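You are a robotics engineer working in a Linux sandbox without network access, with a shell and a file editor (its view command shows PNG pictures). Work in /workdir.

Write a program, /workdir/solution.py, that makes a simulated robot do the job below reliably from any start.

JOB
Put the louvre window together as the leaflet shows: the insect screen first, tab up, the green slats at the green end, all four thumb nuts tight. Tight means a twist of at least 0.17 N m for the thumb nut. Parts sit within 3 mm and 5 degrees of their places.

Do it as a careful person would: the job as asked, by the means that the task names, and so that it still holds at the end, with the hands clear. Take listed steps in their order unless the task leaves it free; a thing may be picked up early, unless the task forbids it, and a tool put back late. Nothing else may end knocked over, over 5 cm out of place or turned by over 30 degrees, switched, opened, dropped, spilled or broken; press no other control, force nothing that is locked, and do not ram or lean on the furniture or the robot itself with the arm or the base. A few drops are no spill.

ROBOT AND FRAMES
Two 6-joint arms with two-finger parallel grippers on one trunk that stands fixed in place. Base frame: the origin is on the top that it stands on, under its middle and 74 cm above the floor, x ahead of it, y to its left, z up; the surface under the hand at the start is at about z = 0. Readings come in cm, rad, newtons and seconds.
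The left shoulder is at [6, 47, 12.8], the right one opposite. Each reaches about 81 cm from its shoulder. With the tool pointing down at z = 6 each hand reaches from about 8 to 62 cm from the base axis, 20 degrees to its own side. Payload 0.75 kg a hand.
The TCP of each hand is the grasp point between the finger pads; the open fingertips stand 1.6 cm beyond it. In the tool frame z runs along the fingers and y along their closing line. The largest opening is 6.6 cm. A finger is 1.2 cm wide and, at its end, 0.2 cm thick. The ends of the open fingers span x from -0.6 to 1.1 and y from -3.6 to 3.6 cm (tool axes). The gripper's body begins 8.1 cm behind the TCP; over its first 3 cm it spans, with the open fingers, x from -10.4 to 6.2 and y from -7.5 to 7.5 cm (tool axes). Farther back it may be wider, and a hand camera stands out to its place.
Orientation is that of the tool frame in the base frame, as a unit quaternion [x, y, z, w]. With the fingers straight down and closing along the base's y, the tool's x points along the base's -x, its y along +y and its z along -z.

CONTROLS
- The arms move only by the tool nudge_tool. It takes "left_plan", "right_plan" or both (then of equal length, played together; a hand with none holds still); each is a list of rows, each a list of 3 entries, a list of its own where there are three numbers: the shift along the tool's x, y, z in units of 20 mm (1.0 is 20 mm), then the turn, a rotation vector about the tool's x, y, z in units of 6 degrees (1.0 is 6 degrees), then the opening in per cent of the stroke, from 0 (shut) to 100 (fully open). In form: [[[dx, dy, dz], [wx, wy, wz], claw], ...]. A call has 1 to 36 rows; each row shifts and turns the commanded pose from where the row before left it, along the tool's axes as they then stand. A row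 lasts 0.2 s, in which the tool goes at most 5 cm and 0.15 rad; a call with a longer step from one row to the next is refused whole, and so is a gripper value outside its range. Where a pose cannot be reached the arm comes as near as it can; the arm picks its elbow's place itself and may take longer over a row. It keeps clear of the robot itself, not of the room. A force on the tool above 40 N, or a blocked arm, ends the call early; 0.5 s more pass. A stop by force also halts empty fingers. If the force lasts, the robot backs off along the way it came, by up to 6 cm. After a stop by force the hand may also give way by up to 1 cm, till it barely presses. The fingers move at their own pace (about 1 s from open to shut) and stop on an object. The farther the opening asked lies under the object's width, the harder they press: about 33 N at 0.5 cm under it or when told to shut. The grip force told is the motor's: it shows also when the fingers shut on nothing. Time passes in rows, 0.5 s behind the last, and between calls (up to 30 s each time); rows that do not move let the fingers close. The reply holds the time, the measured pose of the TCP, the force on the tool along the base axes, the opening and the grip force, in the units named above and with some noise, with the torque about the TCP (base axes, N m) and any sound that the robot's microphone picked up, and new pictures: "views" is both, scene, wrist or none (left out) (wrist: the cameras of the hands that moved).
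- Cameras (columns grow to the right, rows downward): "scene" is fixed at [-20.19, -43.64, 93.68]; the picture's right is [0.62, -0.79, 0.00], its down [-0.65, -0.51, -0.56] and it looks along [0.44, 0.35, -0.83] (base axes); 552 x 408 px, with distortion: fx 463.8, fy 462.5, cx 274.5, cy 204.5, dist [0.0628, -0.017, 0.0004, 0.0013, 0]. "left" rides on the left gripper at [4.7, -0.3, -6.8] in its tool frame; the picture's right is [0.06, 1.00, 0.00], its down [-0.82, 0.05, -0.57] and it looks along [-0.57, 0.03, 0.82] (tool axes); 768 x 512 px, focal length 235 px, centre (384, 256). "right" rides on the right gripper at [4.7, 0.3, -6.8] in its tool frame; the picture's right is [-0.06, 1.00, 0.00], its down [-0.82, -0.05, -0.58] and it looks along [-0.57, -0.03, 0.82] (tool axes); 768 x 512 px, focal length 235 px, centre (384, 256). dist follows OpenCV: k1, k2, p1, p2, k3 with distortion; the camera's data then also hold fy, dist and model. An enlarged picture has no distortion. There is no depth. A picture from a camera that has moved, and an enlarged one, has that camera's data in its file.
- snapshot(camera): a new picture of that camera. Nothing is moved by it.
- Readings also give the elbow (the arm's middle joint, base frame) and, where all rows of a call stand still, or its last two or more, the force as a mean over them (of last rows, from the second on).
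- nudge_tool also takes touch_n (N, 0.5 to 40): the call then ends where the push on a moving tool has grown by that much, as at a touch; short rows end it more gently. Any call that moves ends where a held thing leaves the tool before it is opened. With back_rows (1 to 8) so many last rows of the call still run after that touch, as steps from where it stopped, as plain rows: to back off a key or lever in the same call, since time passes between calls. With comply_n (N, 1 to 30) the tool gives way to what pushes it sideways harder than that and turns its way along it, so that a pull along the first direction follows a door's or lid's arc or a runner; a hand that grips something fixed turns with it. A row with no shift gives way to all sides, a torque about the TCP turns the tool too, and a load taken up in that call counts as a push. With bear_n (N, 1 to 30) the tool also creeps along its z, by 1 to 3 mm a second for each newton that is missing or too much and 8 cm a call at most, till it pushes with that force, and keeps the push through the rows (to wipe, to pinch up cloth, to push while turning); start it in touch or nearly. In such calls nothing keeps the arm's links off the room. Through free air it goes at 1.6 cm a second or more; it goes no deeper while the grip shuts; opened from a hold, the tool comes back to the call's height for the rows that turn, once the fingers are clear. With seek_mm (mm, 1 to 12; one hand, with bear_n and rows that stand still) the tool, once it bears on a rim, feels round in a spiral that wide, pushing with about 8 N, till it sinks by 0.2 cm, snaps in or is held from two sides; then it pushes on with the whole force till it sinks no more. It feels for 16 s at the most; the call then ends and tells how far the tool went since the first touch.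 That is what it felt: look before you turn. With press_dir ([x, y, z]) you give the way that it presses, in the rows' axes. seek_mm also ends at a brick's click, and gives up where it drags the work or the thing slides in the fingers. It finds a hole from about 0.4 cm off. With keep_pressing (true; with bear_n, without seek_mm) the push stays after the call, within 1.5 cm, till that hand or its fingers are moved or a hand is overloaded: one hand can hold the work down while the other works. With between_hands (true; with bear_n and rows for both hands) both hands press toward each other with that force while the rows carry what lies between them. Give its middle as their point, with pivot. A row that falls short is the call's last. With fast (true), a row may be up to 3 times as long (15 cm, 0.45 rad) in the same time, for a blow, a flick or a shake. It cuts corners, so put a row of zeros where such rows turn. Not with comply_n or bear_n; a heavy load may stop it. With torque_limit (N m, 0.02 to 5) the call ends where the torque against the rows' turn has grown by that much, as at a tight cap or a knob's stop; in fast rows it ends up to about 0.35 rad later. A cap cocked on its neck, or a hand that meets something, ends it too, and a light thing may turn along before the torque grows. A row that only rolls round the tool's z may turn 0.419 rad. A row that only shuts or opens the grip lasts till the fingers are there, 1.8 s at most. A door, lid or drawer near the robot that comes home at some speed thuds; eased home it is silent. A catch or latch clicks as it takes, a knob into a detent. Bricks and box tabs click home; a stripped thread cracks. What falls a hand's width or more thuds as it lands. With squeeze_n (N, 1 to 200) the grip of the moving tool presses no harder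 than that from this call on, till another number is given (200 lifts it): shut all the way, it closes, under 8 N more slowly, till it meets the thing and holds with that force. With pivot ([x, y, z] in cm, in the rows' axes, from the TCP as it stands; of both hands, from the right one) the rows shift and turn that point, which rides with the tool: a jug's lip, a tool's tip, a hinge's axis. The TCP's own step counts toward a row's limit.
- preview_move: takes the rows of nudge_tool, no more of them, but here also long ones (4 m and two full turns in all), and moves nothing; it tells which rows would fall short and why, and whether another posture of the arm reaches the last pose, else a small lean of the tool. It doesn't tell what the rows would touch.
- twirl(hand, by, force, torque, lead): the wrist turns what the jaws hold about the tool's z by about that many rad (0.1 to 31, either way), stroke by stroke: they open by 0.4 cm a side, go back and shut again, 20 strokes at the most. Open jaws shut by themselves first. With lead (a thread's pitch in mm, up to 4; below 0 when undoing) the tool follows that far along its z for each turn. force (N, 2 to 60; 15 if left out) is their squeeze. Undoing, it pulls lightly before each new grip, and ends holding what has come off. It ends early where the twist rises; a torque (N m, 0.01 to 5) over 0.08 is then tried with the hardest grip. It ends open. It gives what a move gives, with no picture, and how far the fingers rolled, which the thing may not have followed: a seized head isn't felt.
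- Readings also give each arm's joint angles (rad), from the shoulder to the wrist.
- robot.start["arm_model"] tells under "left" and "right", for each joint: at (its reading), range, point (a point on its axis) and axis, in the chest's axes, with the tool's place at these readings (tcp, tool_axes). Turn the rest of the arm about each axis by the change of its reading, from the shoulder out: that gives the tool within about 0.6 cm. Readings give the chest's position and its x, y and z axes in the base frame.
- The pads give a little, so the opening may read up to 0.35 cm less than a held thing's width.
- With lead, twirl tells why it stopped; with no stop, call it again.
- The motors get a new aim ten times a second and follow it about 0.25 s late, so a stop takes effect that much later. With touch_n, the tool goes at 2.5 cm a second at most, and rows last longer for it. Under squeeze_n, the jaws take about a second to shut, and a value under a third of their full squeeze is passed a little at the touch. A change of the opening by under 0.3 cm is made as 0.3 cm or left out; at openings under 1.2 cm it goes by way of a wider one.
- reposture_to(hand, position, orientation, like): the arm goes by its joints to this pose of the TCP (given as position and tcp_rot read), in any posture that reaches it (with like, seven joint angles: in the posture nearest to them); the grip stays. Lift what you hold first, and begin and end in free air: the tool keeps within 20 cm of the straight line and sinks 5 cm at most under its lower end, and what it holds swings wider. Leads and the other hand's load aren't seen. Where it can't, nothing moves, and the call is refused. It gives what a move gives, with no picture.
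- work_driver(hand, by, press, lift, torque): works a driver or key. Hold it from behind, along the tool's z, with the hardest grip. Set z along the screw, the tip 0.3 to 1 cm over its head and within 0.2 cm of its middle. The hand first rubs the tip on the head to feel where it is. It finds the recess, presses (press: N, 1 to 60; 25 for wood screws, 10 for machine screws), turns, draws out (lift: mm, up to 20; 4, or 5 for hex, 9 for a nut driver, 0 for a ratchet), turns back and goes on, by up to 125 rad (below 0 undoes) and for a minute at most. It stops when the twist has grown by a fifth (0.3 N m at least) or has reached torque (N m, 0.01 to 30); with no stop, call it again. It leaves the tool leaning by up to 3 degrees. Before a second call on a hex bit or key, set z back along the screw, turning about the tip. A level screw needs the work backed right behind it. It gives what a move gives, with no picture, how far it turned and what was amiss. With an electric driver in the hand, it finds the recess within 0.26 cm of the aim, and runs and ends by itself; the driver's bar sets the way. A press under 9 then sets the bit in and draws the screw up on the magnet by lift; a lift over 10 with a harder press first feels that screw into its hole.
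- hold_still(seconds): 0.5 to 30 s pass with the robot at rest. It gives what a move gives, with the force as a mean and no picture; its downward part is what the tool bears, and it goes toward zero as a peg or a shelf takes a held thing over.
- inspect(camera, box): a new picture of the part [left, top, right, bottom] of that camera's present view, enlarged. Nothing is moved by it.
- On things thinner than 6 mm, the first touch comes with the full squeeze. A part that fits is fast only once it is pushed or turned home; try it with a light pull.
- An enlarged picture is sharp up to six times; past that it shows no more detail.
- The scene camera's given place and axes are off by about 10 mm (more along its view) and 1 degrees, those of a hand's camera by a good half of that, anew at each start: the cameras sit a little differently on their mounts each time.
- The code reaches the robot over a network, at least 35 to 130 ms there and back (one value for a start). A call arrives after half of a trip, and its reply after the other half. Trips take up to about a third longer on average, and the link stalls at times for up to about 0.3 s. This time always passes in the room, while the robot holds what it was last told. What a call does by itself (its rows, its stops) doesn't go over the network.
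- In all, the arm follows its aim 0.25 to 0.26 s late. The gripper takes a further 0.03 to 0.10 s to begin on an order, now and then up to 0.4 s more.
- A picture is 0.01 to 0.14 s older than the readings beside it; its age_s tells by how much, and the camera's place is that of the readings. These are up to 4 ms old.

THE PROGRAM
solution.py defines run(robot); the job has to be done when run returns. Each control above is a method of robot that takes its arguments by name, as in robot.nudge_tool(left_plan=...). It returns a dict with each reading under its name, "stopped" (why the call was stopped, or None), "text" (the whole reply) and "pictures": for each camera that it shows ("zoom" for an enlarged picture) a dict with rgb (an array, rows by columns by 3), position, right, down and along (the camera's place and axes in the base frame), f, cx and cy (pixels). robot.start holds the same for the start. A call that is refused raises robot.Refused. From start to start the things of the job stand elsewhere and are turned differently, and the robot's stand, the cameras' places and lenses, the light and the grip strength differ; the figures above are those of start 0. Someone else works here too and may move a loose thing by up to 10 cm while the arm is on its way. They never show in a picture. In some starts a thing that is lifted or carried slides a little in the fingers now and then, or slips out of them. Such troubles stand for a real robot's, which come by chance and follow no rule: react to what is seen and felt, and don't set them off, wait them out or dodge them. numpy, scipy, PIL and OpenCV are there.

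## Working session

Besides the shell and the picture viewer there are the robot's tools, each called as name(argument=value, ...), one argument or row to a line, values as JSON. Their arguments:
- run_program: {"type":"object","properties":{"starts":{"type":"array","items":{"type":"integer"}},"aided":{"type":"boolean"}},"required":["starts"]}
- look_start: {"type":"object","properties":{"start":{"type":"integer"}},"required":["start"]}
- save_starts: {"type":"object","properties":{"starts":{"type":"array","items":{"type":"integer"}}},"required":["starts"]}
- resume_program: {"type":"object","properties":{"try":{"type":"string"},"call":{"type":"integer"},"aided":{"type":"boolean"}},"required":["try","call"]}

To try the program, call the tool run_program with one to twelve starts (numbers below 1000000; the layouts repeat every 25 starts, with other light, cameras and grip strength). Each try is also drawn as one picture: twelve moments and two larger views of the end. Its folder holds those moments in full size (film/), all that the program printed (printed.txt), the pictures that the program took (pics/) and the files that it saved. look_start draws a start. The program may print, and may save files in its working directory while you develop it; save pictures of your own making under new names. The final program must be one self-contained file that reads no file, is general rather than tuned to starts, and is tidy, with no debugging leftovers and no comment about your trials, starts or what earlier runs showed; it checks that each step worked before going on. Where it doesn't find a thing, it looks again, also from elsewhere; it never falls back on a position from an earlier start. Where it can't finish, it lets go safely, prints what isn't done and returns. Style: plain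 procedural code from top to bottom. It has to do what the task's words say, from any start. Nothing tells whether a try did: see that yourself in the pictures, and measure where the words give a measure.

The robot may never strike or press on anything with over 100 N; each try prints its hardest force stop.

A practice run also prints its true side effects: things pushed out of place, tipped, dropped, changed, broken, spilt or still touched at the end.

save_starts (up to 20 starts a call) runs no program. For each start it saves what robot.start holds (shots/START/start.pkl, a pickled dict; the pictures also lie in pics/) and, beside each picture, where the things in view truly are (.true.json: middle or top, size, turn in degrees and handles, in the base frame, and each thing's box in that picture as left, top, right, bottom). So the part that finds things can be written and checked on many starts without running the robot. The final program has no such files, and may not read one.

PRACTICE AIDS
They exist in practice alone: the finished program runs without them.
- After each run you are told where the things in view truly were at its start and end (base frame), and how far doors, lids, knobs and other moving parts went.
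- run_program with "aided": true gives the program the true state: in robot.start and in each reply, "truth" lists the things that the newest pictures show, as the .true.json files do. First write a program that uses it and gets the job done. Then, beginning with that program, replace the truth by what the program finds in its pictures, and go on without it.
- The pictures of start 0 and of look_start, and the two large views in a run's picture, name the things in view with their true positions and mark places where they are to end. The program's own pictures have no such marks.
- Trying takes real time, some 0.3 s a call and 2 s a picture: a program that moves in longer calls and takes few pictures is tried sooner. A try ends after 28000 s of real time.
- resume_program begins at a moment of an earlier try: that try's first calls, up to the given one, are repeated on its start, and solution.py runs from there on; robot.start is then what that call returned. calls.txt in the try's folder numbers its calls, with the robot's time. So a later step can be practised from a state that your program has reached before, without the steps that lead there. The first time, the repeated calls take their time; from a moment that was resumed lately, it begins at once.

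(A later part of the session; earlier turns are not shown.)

resume_program(
  try="049_start4",
  call=800,
  aided=true,
)

```text
start 4: the program ran to its end; ended at 1967 s after 243 calls; force stops 0; side effects: none; picture: runs/050_start4/film.png
truly, at the start (base frame, cm): louvre frame middle [31.8, -4.4, 4.4], turned -90.0 degrees; insect screen middle [35.0, -25.2, 1.0], turned -90.0 degrees; white slat middle [20.4, 20.0, 3.3], turned -85.0 degrees; white slat middle [28.7, 20.7, 3.3], turned -85.0 degrees; white slat middle [32.9, 21.1, 3.3], turned -85.0 degrees; white slat middle [41.3, 21.9, 3.3], turned -85.0 degrees; green slat middle [24.6, 20.3, 3.3], turned -85.0 degrees; green slat middle [37.1, 21.5, 3.3], turned -85.0 degrees; cover strip middle [35.5, -41.0, 1.6], turned -106.0 degrees; cover strip middle [33.8, -47.0, 1.6], turned -106.0 degrees; thumb nut middle [11.2, 29.4, 0.8], turned -10.0 degrees; thumb nut middle [18.6, 38.1, 0.8], turned 109.0 degrees; thumb nut middle [34.0, 37.1, 0.8], turned -100.0 degrees; thumb nut middle [42.9, 41.0, 0.8], turned 62.0 degrees; slat board middle [30.8, 20.9, 0.9], turned -85.0 degrees; leaflet middle [61.6, -11.3, 13.3], turned -98.0 degrees
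truly, at the end (base frame, cm): louvre frame middle [24.9, -6.5, 4.4], turned 180.0 degrees; insect screen middle [25.0, -6.6, 1.5], turned -180.0 degrees; white slat middle [24.8, -8.4, 4.8], turned 0.0 degrees; white slat middle [24.9, -4.5, 4.8], turned 0.0 degrees; white slat middle [24.8, -0.6, 4.8], turned 0.0 degrees; white slat middle [24.8, 3.3, 4.8], turned 0.0 degrees; green slat middle [24.8, -16.2, 4.8], turned 0.0 degrees; green slat middle [24.9, -12.3, 4.8], turned 0.0 degrees; cover strip middle [34.4, -6.4, 7.6], turned 0.0 degrees; cover strip middle [15.4, -6.4, 7.6], turned 0.0 degrees; thumb nut middle [12.4, 30.0, 1.3], turned -75.0 degrees; thumb nut middle [34.4, -16.5, 8.8], turned 76.0 degrees; thumb nut middle [34.4, 3.5, 8.8], turned 169.0 degrees; thumb nut middle [15.4, -16.5, 8.8], turned -42.0 degrees; corroded impeller middle [26.0, 48.0, 1.2], turned -70.0 degrees; strip rest middle [34.7, -44.0, 0.6], turned -106.0 degrees
twists [] entered 0 gripped 0 started 0 |  834 1595.5 NOTE retry a thumb nut was not found ;  875 1668.7 NOTE retry a thumb nut was not found ;  916 1741.5 NOTE retry a thumb nut was not found ;  957 1814.5 NOTE retry a thumb nut was not found ;  998 1887.0 NOTE retry a thumb nut was not found ; 1039 1960.0 NOTE retry a thumb nut was not found ; 1039 1960.0 FAILED a thumb nut was not found
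```

```bash
cd /workdir && head -28 runs/050_start4/log.txt | cut -c1-150; ls runs/050_start4/pics | head -24
```

```text
 834 1595.5   wheel 0.00 0 None
 834 1595.5   wheel 0.00 0 None
 834 1595.5   wheel 0.00 0 None
 834 1595.5   wheel 0.24 30 ([42.60 14.52 1.80] -89.37)
 834 1595.5   wheel 0.00 0 None
 834 1595.5   wheel 0.00 0 None
 834 1595.5   wheel 0.35 31 ([12.05 29.94 0.00] 90.55)
 834 1595.5   wheel 0.00 0 None
 834 1595.5   wheel 0.00 0 None
 834 1595.5   wheel 0.00 0 None
 834 1595.5   wheel 0.40 42 ([12.27 29.90 0.00] 118.12)
 834 1595.5   wheel 0.00 0 None
 834 1595.5   wheel 0.00 0 None
 834 1595.5   wheel 0.24 20 ([42.26 13.84 1.80] -89.23)
 834 1595.5   wheel 0.00 0 None
 834 1595.5   wheel 0.00 0 None
 834 1595.5   wheel 0.86 4 ([40.92 -9.99 0.00] 120.00)
 834 1595.5   wheel 0.00 0 None
 834 1595.5   wheel 0.00 0 None
 834 1595.5   wheel 0.00 0 None
 834 1595.5 NOTE retry a thumb nut was not found
 841 1608.0 spot frame 149.60 ((0.79 272 [24.96 -6.33] -89.53) (0.78 272 [24.96 -6.30] -89.58) (0.78 272 [24.96 -6.33] -89.50))
 875 1668.7   wheel 0.00 0 None
 875 1668.7   wheel 0.00 0 None
 875 1668.7   wheel 0.00 0 None
 875 1668.7   wheel 0.22 30 ([42.63 14.51 1.80] -89.10)
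 875 1668.7   wheel 0.00 0 None
 875 1668.7   wheel 0.00 0 None
1002_left.json
1002_left.png
1005_left.json
1005_left.png
1008_left.json
1008_left.png
1011_left.json
1011_left.png
1017_right.json
1017_right.png
1020_right.json
1020_right.png
1023_right.json
1023_right.png
1030_right.json
1030_right.png
1035_left.json
1035_left.png
1038_left.json
1038_left.png
1041_left.json
1041_left.png
1044_left.json
1044_left.png
```

```bash
cd /workdir; ls; wc -l src/*; cat build.py
```

```text
__pycache__
build.py
dev0.py
devkit.py
dv.py
e1.py
e2.py
e3.py
e4.py
e5.py
e6.py
e7.py
ed.py
fing.pkl
geo0.py
geo1.py
kin.py
kin2.py
mk12.py
mont.py
pics
rp.py
runs
shots
solution.py
src
src_bak1
src_bak2
st1.py
start0
t.py
t1.py
t2.py
t3.py
t4.py
t5.py
t6.py
t_finger.py
t_finger2.py
t_finger3.py
t_off.py
t_search.py
t_shapes.py
tab.py
v
x1.py
x10.py
x11.py
x12.py
x13.py
x14.py
x15.py
x2.py
x3.py
x4.py
x5.py
x6.py
x7.py
x8.py
x9.py
xdrop.py
   61 src/a_base.py
  184 src/b_shapes.py
  223 src/c_vision.py
  260 src/d_arms.py
  152 src/e_seeing.py
  295 src/f_handling.py
  441 src/g_steps.py
   88 src/h_run.py
 1704 total
import glob,sys,re
final=len(sys.argv)>1 and sys.argv[1]=='final'
parts=[open(f).read() for f in sorted(glob.glob('/workdir/src/[a-y]_*.py'))]
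s=''.join(parts)
if final:
    s='\n'.join(l for l in s.split('\n') if '#DEV' not in l)
else:
    s+='\n\n'+open('/workdir/devkit.py').read()
    if len(sys.argv)>1: s+='\n\n'+open(sys.argv[1]).read()
open('/workdir/solution.py','w').write(s)
compile(s,'solution.py','exec')
```

```bash
cd /workdir; cat src/a_base.py src/b_shapes.py src/c_vision.py
```

```text
import cv2
import numpy as np
from scipy.optimize import least_squares
from scipy.spatial.transform import Rotation

# ---------------------------------------------------------------- geometry (cm, rad)

EX, EY, EZ = np.eye(3)
DEG = np.pi / 180


def turn(vector):
    return cv2.Rodrigues(np.array(vector, float))[0]


def rotvec(R):
    return Rotation.from_matrix(R).as_rotvec()


def pose(position=(0, 0, 0), R=np.eye(3)):
    T = np.eye(4)
    T[:3, :3], T[:3, 3] = R, position
    return T


def flat(x, y, yaw, z=0.0):
    return pose((x, y, z), turn(EZ * yaw))


def inv(T):
    return pose(-T[:3, :3].T @ T[:3, 3], T[:3, :3].T)


def apply(T, points):
    return np.asarray(points, float) @ T[:3, :3].T + T[:3, 3]


def shifted(T, by):
    return pose(T[:3, 3] + by, T[:3, :3])


def yaw_of(T):
    return np.arctan2(T[1, 0], T[0, 0])


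def wrap(angle):
    return (angle + np.pi) % (2 * np.pi) - np.pi


def unit(v):
    return v / np.maximum(np.linalg.norm(v, axis=-1, keepdims=True), 1e-9)


def gap(A, B):
    """Distance and angle between two poses."""
    return np.linalg.norm(A[:3, 3] - B[:3, 3]), np.linalg.norm(rotvec(A[:3, :3].T @ B[:3, :3]))


def between(A, B, share):
    R = A[:3, :3] @ turn(rotvec(A[:3, :3].T @ B[:3, :3]) * share)
    return pose(A[:3, 3] + (B[:3, 3] - A[:3, 3]) * share, R)


# ---------------------------------------------------------------- shapes of the parts

# An edge is sought as a step in one of these colour mixes; ANY takes a step of any colour.
ANY, BRIGHT, DARK, GREEN, GREY, BRASS = range(6)
MIXES = np.array([[0, 0, 0], [.1, .3, .6], [-.5, -.3, -.2], [-1.2, 1.2, 0], [-1, 0, 1.3], [1, .3, -1]])

FRAME_L, FRAME_W, FRAME_H = 13.3, 11.0, 7.2     # half length, half width, height; +x is the green end
BAR_IN, LINER_IN, LINER_FOOT = 8.8, 8.0, 2.3
RAIL_IN, RAIL_H, LEDGE_IN, LEDGE_H = 12.5, 4.45, 7.0, 0.5
STUD_X, STUD_Y, STUD_TOP = 10.0, 9.5, 8.8
GROOVE_PITCH, GROOVE_SLOPE, GROOVE_HALF = 3.9, 50 * DEG, 0.19
GROOVE_END = np.array([11.57, 0, 2.73])         # the bottom of the groove next to the green end
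GROOVE_DOWN = np.array([np.cos(GROOVE_SLOPE), 0, -np.sin(GROOVE_SLOPE)])
GROOVE_UP = np.array([np.sin(GROOVE_SLOPE), 0, np.cos(GROOVE_SLOPE)])
MOUTH = (-4.25, -3.3)                           # its lips along the frame, from its bottom
SLAT = (8.7, 0.15, 5.6)                         # half length, half thickness, height
LYING = pose((0, SLAT[2] / 2, SLAT[1]), turn(EX * 90 * DEG))     # a slat's pose in the axes of one that lies flat
BOARD_HALF, BOARD_H, SLOT_PITCH, SLOT_FOOT = (9.7, 12.2), 1.8, 4.2, 0.5
STRIP, STRIP_REST = (13.3, 1.55, 0.8), 1.2
SCREEN_L, SCREEN_W, SCREEN_H, SCREEN_RIM = 12.35, 7.85, 0.5, 1.0
TAB_HALF, TAB_TOP = (0.3, 2.0), 1.9
NUT_R, NUT_H, NUT_RING, HUB_R, HUB_H = 1.22, 1.6, 0.62, 0.8, 0.45
PITCH, TIGHT = 0.1 / (2 * np.pi), 0.17          # the thread's cm a radian; N m


def line(a, b, faces, inside, mix, outline=False, step=0.5):
    """Sample rows of an edge: place, direction, two face normals, the side that the mix is high on."""
    a, b = np.array(a, float), np.array(b, float)
    count = max(1, round(np.linalg.norm(b - a) / step))
    places = a + np.outer((np.arange(count) + 0.5) / count, b - a)
    rest = np.concatenate([unit(b - a), faces[0], faces[-1], inside, [mix, outline]])
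    return np.hstack([places, np.tile(rest, (count, 1))])


def prism(corners, low, high, mix, step=0.5):
    """The outline edges of an upright prism with corners in counter-clockwise order."""
    corners = [np.array([x, y, 0.0]) for x, y in corners]
    rows = []
    for before, a, b in zip(np.roll(corners, 1, 0), corners, np.roll(corners, -1, 0)):
        out, last = unit(np.cross(b - a, EZ)), unit(np.cross(a - before, EZ))
        rows += [line(a + EZ * high, b + EZ * high, [out, EZ], -out - EZ, mix, True, step),
                 line(a + EZ * low, b + EZ * low, [out, -EZ], EZ - out, mix, True, step),
                 line(a + EZ * low, a + EZ * high, [out, last], -out - last, mix, True, step)]
    return rows


def oblong(half_x, half_y, x=0.0, y=0.0):
    return [(x + half_x, y + half_y), (x - half_x, y + half_y), (x - half_x, y - half_y), (x + half_x, y - half_y)]


def circle(radius, count, x=0.0, y=0.0):
    return [(x + radius * np.cos(a), y + radius * np.sin(a)) for a in np.arange(count) * 2 * np.pi / count]


def painted(corners, z, mix, sign=1, step=0.5):
    """The border of a level patch, with the mix high inside it (or outside, for sign -1)."""
    corners = [np.array([x, y, z]) for x, y in corners]
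    return [line(a, b, [EZ], sign * np.cross(EZ, b - a), mix, False, step)
            for a, b in zip(corners, np.roll(corners, -1, 0))]


def shape(edges, boxes):
    """Edges to look for, and boxes (low corner, high corner) that hide what is behind them."""
    return {"edges": np.vstack(edges), "boxes": np.sort(np.array(boxes, float), axis=1)}


def placed(form, T):
    """A shape as it stands at this pose; its boxes hold for quarter turns only."""
    edges = form["edges"].copy()
    edges[:, :15] = (edges[:, :15].reshape(-1, 3) @ T[:3, :3].T).reshape(-1, 15)
    edges[:, :3] += T[:3, 3]
    return shape([edges], apply(T, form["boxes"]))


def frame_shape():
    L, W, H = FRAME_L, FRAME_W, FRAME_H
    edges, boxes = [], []
    for s in (1, -1):
        side, bar, liner = s * EY, s * BAR_IN, s * LINER_IN
        boxes += [[(-L, liner, 0), (L, s * W, H)], [(-L, s * LEDGE_IN, 0), (L, liner, LEDGE_H)],
                  [(s * RAIL_IN, -LINER_IN, 0), (s * L, LINER_IN, RAIL_H)]]
        edges += [line((-L, s * W, H), (L, s * W, H), [EZ, side], -side, ANY),
                  line((-L, bar, H), (L, bar, H), [EZ], side, BRIGHT),
                  line((-L, s * W, 0), (L, s * W, 0), [side], EZ, ANY, step=1.5),
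                  line((-RAIL_IN, liner, LINER_FOOT), (RAIL_IN, liner, LINER_FOOT), [-side], EZ, DARK, step=1),
                  line((-RAIL_IN, s * LEDGE_IN, LEDGE_H), (RAIL_IN, s * LEDGE_IN, LEDGE_H), [EZ], side, GREY, step=1)]
        for e in (1, -1):
            end = e * EX
            edges += [line((e * L, bar, H), (e * L, s * W, H), [EZ, end], -end, ANY, step=0.25),
                      line((e * L, liner, H), (e * L, bar, H), [EZ, end], -end, ANY, True, 0.25),
                      line((e * L, s * W, 0), (e * L, s * W, H), [side, end], -end - side, ANY, True),
                      line((e * L, liner, RAIL_H), (e * L, liner, H), [-side, end], side - end, ANY, True)]
            edges += prism(circle(0.29, 8, e * STUD_X, s * STUD_Y), H + 0.2, STUD_TOP - 0.1, ANY, 0.35)[2::3]
        lip = L
        for k in range(6):
            foot = GROOVE_END + (-k * GROOVE_PITCH, liner, 0)
            for w in (1, -1):
                wall = foot + w * GROOVE_HALF * GROOVE_UP
                edges.append(line(wall, wall - 5.2 * GROOVE_DOWN, [-side], -w * GROOVE_UP, DARK, step=0.7))
            x = foot[0] + MOUTH[1]
            edges += [line((x, liner, H), (x, bar, H), [EZ], EX, ANY, step=0.25),
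                      line((x, liner, H), (lip, liner, H), [EZ, -side], side, ANY)]
            lip = foot[0] + MOUTH[0]
    for e, mix in ((1, GREEN), (-1, GREY)):
        for x, face in ((e * L, e * EX), (e * RAIL_IN, -e * EX)):
            edges.append(line((x, -LINER_IN, RAIL_H), (x, LINER_IN, RAIL_H), [EZ, face], -face - EZ, mix, True))
    edges += [line((L, -LINER_IN, 0), (L, LINER_IN, 0), [EX], EZ, GREEN, step=1)]
    return shape(edges, boxes)


def screen_shape():
    edges = prism(oblong(SCREEN_L, SCREEN_W), 0, SCREEN_H, ANY)
    edges += prism(oblong(*TAB_HALF), SCREEN_H, TAB_TOP, BRIGHT, 0.25)
    edges += [line((e * TAB_HALF[0], -TAB_HALF[1], SCREEN_H), (e * TAB_HALF[0], TAB_HALF[1], SCREEN_H),
                   [e * EX], EZ, BRIGHT, step=0.25) for e in (1, -1)]
    return shape(edges, [[(-SCREEN_L, -SCREEN_W, 0), (SCREEN_L, SCREEN_W, SCREEN_H)],
                         [(-TAB_HALF[0], -TAB_HALF[1], 0), (*TAB_HALF, TAB_TOP)]])


def slat_shape(mix):
    x, y, z = SLAT
    return shape(prism(oblong(x, y), 0, z, mix, 0.4), [[(-x, -y, 0), SLAT]])


def rack_shape(slats):
    """The board with these slats standing in it."""
    (x, y, z), standing = SLAT, {slat["number"]: slat["mix"] for slat in slats}
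    edges, boxes = painted(oblong(*BOARD_HALF), BOARD_H, ANY, step=0.8), [[(-BOARD_HALF[0], -BOARD_HALF[1], 0), (*BOARD_HALF, BOARD_H)]]
    for number in range(6):
        across = slot(number)[1, 3]
        if number in standing:
            edges += prism(oblong(x, y, 0, across), BOARD_H, SLOT_FOOT + z, standing[number], 0.5)[::3]
            edges += prism(oblong(x, y, 0, across), BOARD_H, SLOT_FOOT + z, ANY, 0.5)[2::3]
            boxes.append([(-x, across - y, BOARD_H), (x, across + y, SLOT_FOOT + z)])
        else:
            edges += painted(oblong(x + 0.2, y + 0.05, 0, across), BOARD_H, DARK, step=1.0)
    return shape(edges, boxes)


def slot(number):
    """The pose on the board of a slat in this slot."""
    return pose((0, (number - 2.5) * SLOT_PITCH, SLOT_FOOT))


def strip_shape():
    x, y, z = STRIP
    edges = prism(oblong(x, y), 0, z, BRIGHT, 0.4)
    for e in (1, -1):
        edges += painted(circle(0.41, 10, e * STUD_X), z, DARK)
    return shape(edges, [[(-x, -y, 0), STRIP]])


def nut_shape(upside_down):
    low, high, brass = (0.06, NUT_H - HUB_H - 0.05, HUB_R) if upside_down else (HUB_H, NUT_H - 0.08, NUT_RING)
    edges = prism(circle(NUT_R, 20), low, high, DARK) + painted(circle(brass, 20), NUT_H, BRASS)
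    return shape(edges, [[(-x, -y, low), (x, y, high + 0.08)] for x, y in ((0.85, 0.85), (1.15, 0.45), (0.45, 1.15))])


def wheel_shape():
    """A nut that stands on its rim, with its axis along y."""
    top, hub = [placed(nut_shape(side < 0), pose((0, side * low, NUT_R), turn(EX * side * 90 * DEG)))
                for side, low in ((1, 1.0), (-1, NUT_H - 1.0))]
    return shape([top["edges"], hub["edges"][hub["edges"][:, 15] == BRASS]], top["boxes"])


# One finger, with y counted outward from its tip's inner face: the edges of its outline, and convex pieces.
FINGER_EDGES = [((0.73, 0.23, 1.6), (1.55, 1.94, -2.36), EY), ((0.6, -0.03, 1.6), (-0.23, -0.03, 1.6), -EY),
                ((-0.23, -0.03, 1.6), (-2.36, 0.57, -4.34), -EY)]
FINGER_PIECES = [
    [(0.6, -0.03, 1.6), (-0.23, -0.03, 1.6), (0.73, 0.23, 1.6), (1.74, 0.45, -3.3), (1.74, 2.35, -3.3),
     (-2.9, 0.7, -5.8), (-2.9, 2.5, -5.8), (1.3, 0.7, -6), (1.3, 2.5, -6)],
    [(x, y, z) for y in (0.55, 2.5) for x, z in ((1.2, -3.3), (1.95, -4.1), (2.3, -4.8), (2.3, -5.5), (2, -6.1), (0, -6))],
    [(x, y, z) for x in (-2.2, 2) for y in (0.65, 2.5) for z in (-5.9, -8.1)]]


def finger_shape(width):
    edges = []
    for side in (1, -1):
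        for a, b, out in FINGER_EDGES:
            a, b = [(np.array(end) + EY * width / 2) * (1, side, 1) for end in (a, b)]
            edges += [line(a, b, [EX - EZ], -side * out, mix, step=0.07 if a[2] == b[2] else 0.25) for mix in (DARK, GREY)]
    return {"edges": np.vstack(edges), "boxes": []}


# ---------------------------------------------------------------- pictures

def project(view, points):
    """Pixel places and depths of points of the base frame."""
    local = apply(inv(view["T"]), points)
    depth = np.maximum(local[..., 2], 1e-3)
    return local[..., :2] / depth[..., None] * view["f"] + view["centre"], local[..., 2]


def finger_pieces(tool, width):
    return [apply(tool, (np.array(piece) + EY * width / 2) * (1, side, 1))
            for piece in FINGER_PIECES for side in (1, -1)]


def cover(view, pieces, margin):
    """Mask of the pixels that these convex pieces hide."""
    mask = np.zeros(view["image"].shape[:2], np.uint8)
    for piece in pieces:
        pixels, depth = project(view, piece)
        if (depth > 0.5).sum() > 2:
            hull = cv2.convexHull(np.clip(pixels[depth > 0.5], -9000, 9000).astype(np.int32))
            cv2.fillConvexPoly(mask, hull, 1)
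            cv2.polylines(mask, [hull], True, 1, 2 * margin + 1)
    return mask.astype(bool)


def tint(view, points):
    """The colour that these points have in the picture, relative to their brightness."""
    columns, rows = np.clip(project(view, points)[0], 0, np.array(view["mask"].shape[::-1]) - 1).astype(int).T
    colours = view["image"][rows, columns][~view["mask"][rows, columns]]
    return np.median(colours / (colours.mean(1, keepdims=True) + 10), axis=0) if len(colours) > 6 else np.full(3, np.nan)


def solids(things):
    """The boxes of these things and of the parts built into them, each set with the way into its own axes."""
    parts = [(thing["T"] @ part["place"], part) for thing in things for part in thing.get("parts", ())]
    return [(inv(T), thing["shape"]["boxes"]) for T, thing in [(thing["T"], thing) for thing in things] + parts]


def inside(point, things):
    """Whether a point lies within the outer bounds of one of these things."""
    return any(((apply(into, point) > boxes.min((0, 1))) & (apply(into, point) < boxes.max((0, 1)))).all()
               for into, boxes in solids(things))


def hidden(eye, points, things):
    """Which points have a box of one of these things between them and the eye."""
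    out = np.zeros(len(points), bool)
    for into, boxes in solids(things):
        start, ray = apply(into, eye), (points - eye) @ into[:3, :3].T
        ray = np.where(np.abs(ray) < 1e-9, 1e-9, ray)
        for low, high in boxes:
            a, b = (low + 0.04 - start) / ray, (high - 0.04 - start) / ray
            enter, leave = np.minimum(a, b).max(1), np.maximum(a, b).min(1)
            out |= (enter < leave) & (enter < 1) & (leave > 0)
    return out


def visible_edges(view, thing, things):
    """Place, pixel, pixel normal (toward the high side) and colour mix of each edge sample in sight."""
    rows, R, eye = thing["shape"]["edges"], thing["T"][:3, :3], view["T"][:3, 3]
    places = apply(thing["T"], rows[:, :3])
    sight = unit(eye - places)
    front = [np.sum(rows[:, k:k + 3] @ R.T * sight, 1) > 0 for k in (6, 9)]
    pixels, depth = project(view, places)
    height, width = view["mask"].shape
    keep = np.where(rows[:, 16] > 0, front[0] ^ front[1], front[0] | front[1]) & (depth > 1)
    keep &= (pixels > 3).all(1) & (pixels < (width - 4, height - 4)).all(1)
    keep &= np.linalg.norm(np.cross(rows[:, 3:6] @ R.T, sight), axis=1) > 0.2
    keep[keep] = ~view["mask"][pixels[keep, 1].astype(int), pixels[keep, 0].astype(int)]
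    keep[keep] = ~hidden(eye, places[keep], things)
    rows, places, pixels = rows[keep], places[keep], pixels[keep]
    along = unit(project(view, places + 0.01 * rows[:, 3:6] @ R.T)[0] - pixels)
    normals = along[:, ::-1] * (1, -1)
    inward = project(view, places + 0.01 * rows[:, 12:15] @ R.T)[0] - pixels
    normals *= np.where(np.sum(inward * normals, 1) < 0, -1, 1)[:, None]
    return places, pixels, normals, rows[:, 15].astype(int)


def step_size(change):
    """How large a change of colour is; a change of hue counts for more than one of brightness."""
    return 0.58 * np.linalg.norm(2.2 * change - 1.2 * change.mean(-1, keepdims=True), axis=-1)


def edge_candidates(view, pixels, normals, mixes, reach):
    """Offsets (pixels) and strengths (0 to 1) of the best colour steps across each sample."""
    steps = np.arange(-reach - 2, reach + 3)
    line_up = pixels[:, None] + steps[:, None] * normals[:, None]
    profile = 0
    for aside in (-1.5, 0, 1.5):
        grid = (line_up + aside * (normals[:, None, ::-1] * (1, -1))).astype(np.float32)
        profile = profile + cv2.remap(view["image"], grid, None, cv2.INTER_CUBIC, borderMode=cv2.BORDER_REPLICATE) / 3
    blocked = cv2.remap(view["mask"].view(np.uint8), line_up.astype(np.float32), None, cv2.INTER_NEAREST, borderValue=1)
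    slope = profile[:, 2:] - profile[:, :-2]
    step = np.where(mixes[:, None] == ANY, step_size(slope), np.einsum("nkc,nc->nk", slope, MIXES[mixes]))
    before, here, after = step[:, :-2], step[:, 1:-1], step[:, 2:]
    contrast = np.maximum(here, 0) / (profile[:, 2:-2].mean(2) + 30)
    strength = np.where((here >= before) & (here > after) & (blocked[:, 2:-2] == 0),
                        contrast ** 2 / (contrast ** 2 + 0.1 ** 2), 0)
    offset = steps[2:-2] + 0.5 * (after - before) / np.maximum(2 * here - before - after, 1e-6)
    best = np.argsort(-strength, axis=1)[:, :2 + reach // 5]
    return np.clip(np.take_along_axis(offset, best, 1), -99, 99), np.take_along_axis(strength, best, 1)


def freedom(movers, about, shift, tilt):
    """Lets the movers go together, by about so much along and round the axes of the pose `about`."""
    spread = np.concatenate([np.broadcast_to(shift, 3), np.broadcast_to(tilt, 3)])
    basis = np.kron(np.eye(2), about[:3, :3]) * spread
    return {"movers": movers, "origin": about[:3, 3].copy(), "basis": basis[:, spread > 0]}


def linearise(views, sought, things, freedoms, reach):
    """For all samples: how each freedom moves them across their edge, their candidates, and whose they are."""
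    blocks = []
    for v, view in enumerate(views):
        axes, eye = view["T"][:3, :3], view["T"][:3, 3]
        for t, thing in enumerate(sought):
            places, pixels, normals, mixes = visible_edges(view, thing, things)
            if not len(places):
                continue
            depth = (places - eye) @ axes[:, 2]
            tip = -np.sum(normals * (pixels - view["centre"]), 1)
            pull = np.column_stack([normals * view["f"], tip]) @ axes.T / depth[:, None]
            columns = []
            for free in freedoms:
                sign = sum((mover is thing) - (mover is view) for mover in free["movers"])
                columns.append(sign * np.hstack([pull, np.cross(places - free["origin"], pull)]) @ free["basis"])
            offsets, strengths = edge_candidates(view, pixels, normals, mixes, reach)
            blocks.append((np.hstack(columns), offsets, strengths, np.full(len(places), t), np.full(len(places), v)))
    return [np.concatenate(part) for part in zip(*blocks)]


def climb(rates, offsets, strengths, guesses, done, widths):
    """Moves each guess uphill while the catch round the edges narrows; gives guesses, scores and matches."""
    for width in widths:
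        for _ in range(3):
            miss = offsets - (guesses @ rates.T)[:, :, None]
            match = strengths * np.exp(-0.5 * (miss / width) ** 2)
            weight = match / np.maximum(match.sum(2, keepdims=True), 1.0) / max(width, 1.2) ** 2
            normal = (rates.T * weight.sum(2)[:, None]) @ rates + np.eye(len(done))
            force = (weight * miss).sum(2) @ rates - guesses - done
            guesses = guesses + np.linalg.solve(normal, force[..., None])[..., 0]
    match = match.max(2)
    return guesses, match.sum(1) - 2 * ((guesses + done) ** 2).sum(1), match


def fit(views, sought, freedoms, others=(), reach=12):
    """Moves cameras and things within their freedoms till the edges of the sought things lie on those in the
    pictures. Gives, for each sought thing, the share of its edge samples that match and their number."""
    things = list(sought) + list(others)
    done = np.zeros(sum(free["basis"].shape[1] for free in freedoms))
    rounds = [(reach, 24), (max(reach // 2, 4), 12), (4, 1), (3, 1)]
    for span, tries in rounds if reach > 4 else rounds[2:]:
        samples = linearise(views, sought, things, freedoms, span)
        if not samples:
            return [(0.0, 0)] * len(sought)
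        rates, offsets, strengths, owner, _ = samples
        guesses = np.zeros((tries, len(done)))
        if tries > 1:
            cloud = np.random.default_rng(span).normal(size=(600, len(done)))
            cloud *= min(1.0, 0.4 * span / (np.sqrt(np.mean((cloud @ rates.T) ** 2)) + 1e-9))
            few = slice(None, None, max(1, len(rates) // 250))
            miss = offsets[few] - (cloud @ rates[few].T)[:, :, None]
            worth = (strengths[few] * np.exp(-0.5 * (miss / (span / 6)) ** 2)).max(2).sum(1)
            guesses[1:] = cloud[np.argsort(-worth)[:tries - 1]]
        widths = np.geomspace(span / 4, 1.0, 4) if tries > 1 else (1.0, 0.7)
        guesses, scores, match = climb(rates, offsets, strengths, guesses, done, widths)
        step, match = guesses[scores.argmax()], match[scores.argmax()]
        done += step
        for free in freedoms:
            twist, step = free["basis"] @ step[:free["basis"].shape[1]], step[free["basis"].shape[1]:]
            R = turn(twist[3:])
            motion = pose(free["origin"] + twist[:3] - R @ free["origin"], R)
            for mover in free["movers"]:
                mover["T"] = motion @ mover["T"]
    return [(match[owner == t].sum() / max((owner == t).sum(), 1), int((owner == t).sum())) for t in range(len(sought))]


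def search(view, thing, radius, yaws, count):
    """Likely poses of a level thing round its last place, from its top edges in the picture redrawn as a plan."""
    cell, rows, centre, z = 0.25, thing["shape"]["edges"], thing["T"][:2, 3], thing["T"][2, 3]
    slack = 2 if thing["kind"] in ("frame", "screen") else 1
    rows = rows[np.abs(rows[:, 5]) < 0.1]
    top, band = {"screen": (SCREEN_H, 0.02), "frame": (FRAME_H + 0.2, 0.7)}.get(thing["kind"], (rows[:, 2].max(), 0.02))
    rows = rows[np.abs(rows[:, 2] - top) < band]
    rows = rows[::max(1, len(rows) // 70)]
    rim, size = int(np.linalg.norm(rows[:, :2], axis=1).max() / cell) + 2, 2 * int(radius / cell) + 1
    axis = (np.arange(size + 2 * rim) - rim - size // 2) * cell
    ground = np.stack(np.broadcast_arrays(centre[0] + axis, centre[1] + axis[:, None], z + top), 2)
    pixels, depth = project(view, ground)
    pixels = np.clip(pixels, -9, 9000).astype(np.float32)
    plan = cv2.remap(cv2.GaussianBlur(view["image"], (0, 0), 1.0), pixels, None, cv2.INTER_LINEAR)
    unseen = cv2.remap(view["mask"].view(np.uint8), pixels, None, cv2.INTER_NEAREST, borderValue=1) | (depth < 1)
    unseen = cv2.dilate(unseen, np.ones((3, 3))) > 0
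    level = cv2.blur(plan.mean(2), (3, 3))[..., None] + 30
    slopes = [cv2.Sobel(plan, -1, *order) / 4 / level for order in ((1, 0), (0, 1))]
    steps, found = {}, []
    for yaw in yaws:
        R = turn(EZ * yaw)
        across = np.cross(EZ, rows[:, 3:6])
        across = across * np.sign(np.sum(across * rows[:, 12:15], 1))[:, None] @ R.T
        ways = np.rint(np.arctan2(across[:, 1], across[:, 0]) / np.pi * 8).astype(int) % 16
        score = 0
        for (x, y, _), way, mix in zip(np.rint(rows[:, :3] @ R.T / cell).astype(int) + rim, ways, rows[:, 15]):
            if (way, mix) not in steps:
                c, s = np.cos(way * np.pi / 8), np.sin(way * np.pi / 8)
                along, aside = c * slopes[0] + s * slopes[1], c * slopes[1] - s * slopes[0]
                along, aside = [step_size(slope) if mix == ANY else slope @ MIXES[int(mix)] for slope in (along, aside)]
                step = np.where(unseen, 0, np.maximum(along - 1.5 * np.abs(aside), 0)).astype(np.float32) ** 2
                step = cv2.dilate(step / (step + 0.15 ** 2), np.ones((2 * slack + 1, 2 * slack + 1)))
                steps[way, mix] = np.where(unseen, np.float32(0.3), step)
            score = score + steps[way, mix][y:y + size, x:x + size]
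        score = cv2.GaussianBlur(score / len(rows), (0, 0), slack)
        peaks = np.argwhere((score == cv2.dilate(score, np.ones((7, 7)))) & (score > 0.36))
        found += [(score[y, x], flat(centre[0] + axis[x + rim], centre[1] + axis[y + rim], yaw, z)) for y, x in peaks]
    best = []
    for _, T in sorted(found, key=lambda item: -item[0])[:600]:
        if len(best) < count and all(np.abs(apply(T, rows[::9, :3]) - apply(other, rows[::9, :3])).max() > 1.5
                                     and (thing["kind"] != "nut" or gap(T, other)[0] > 1.5) for other in best):
            best.append(T)
    return best
```

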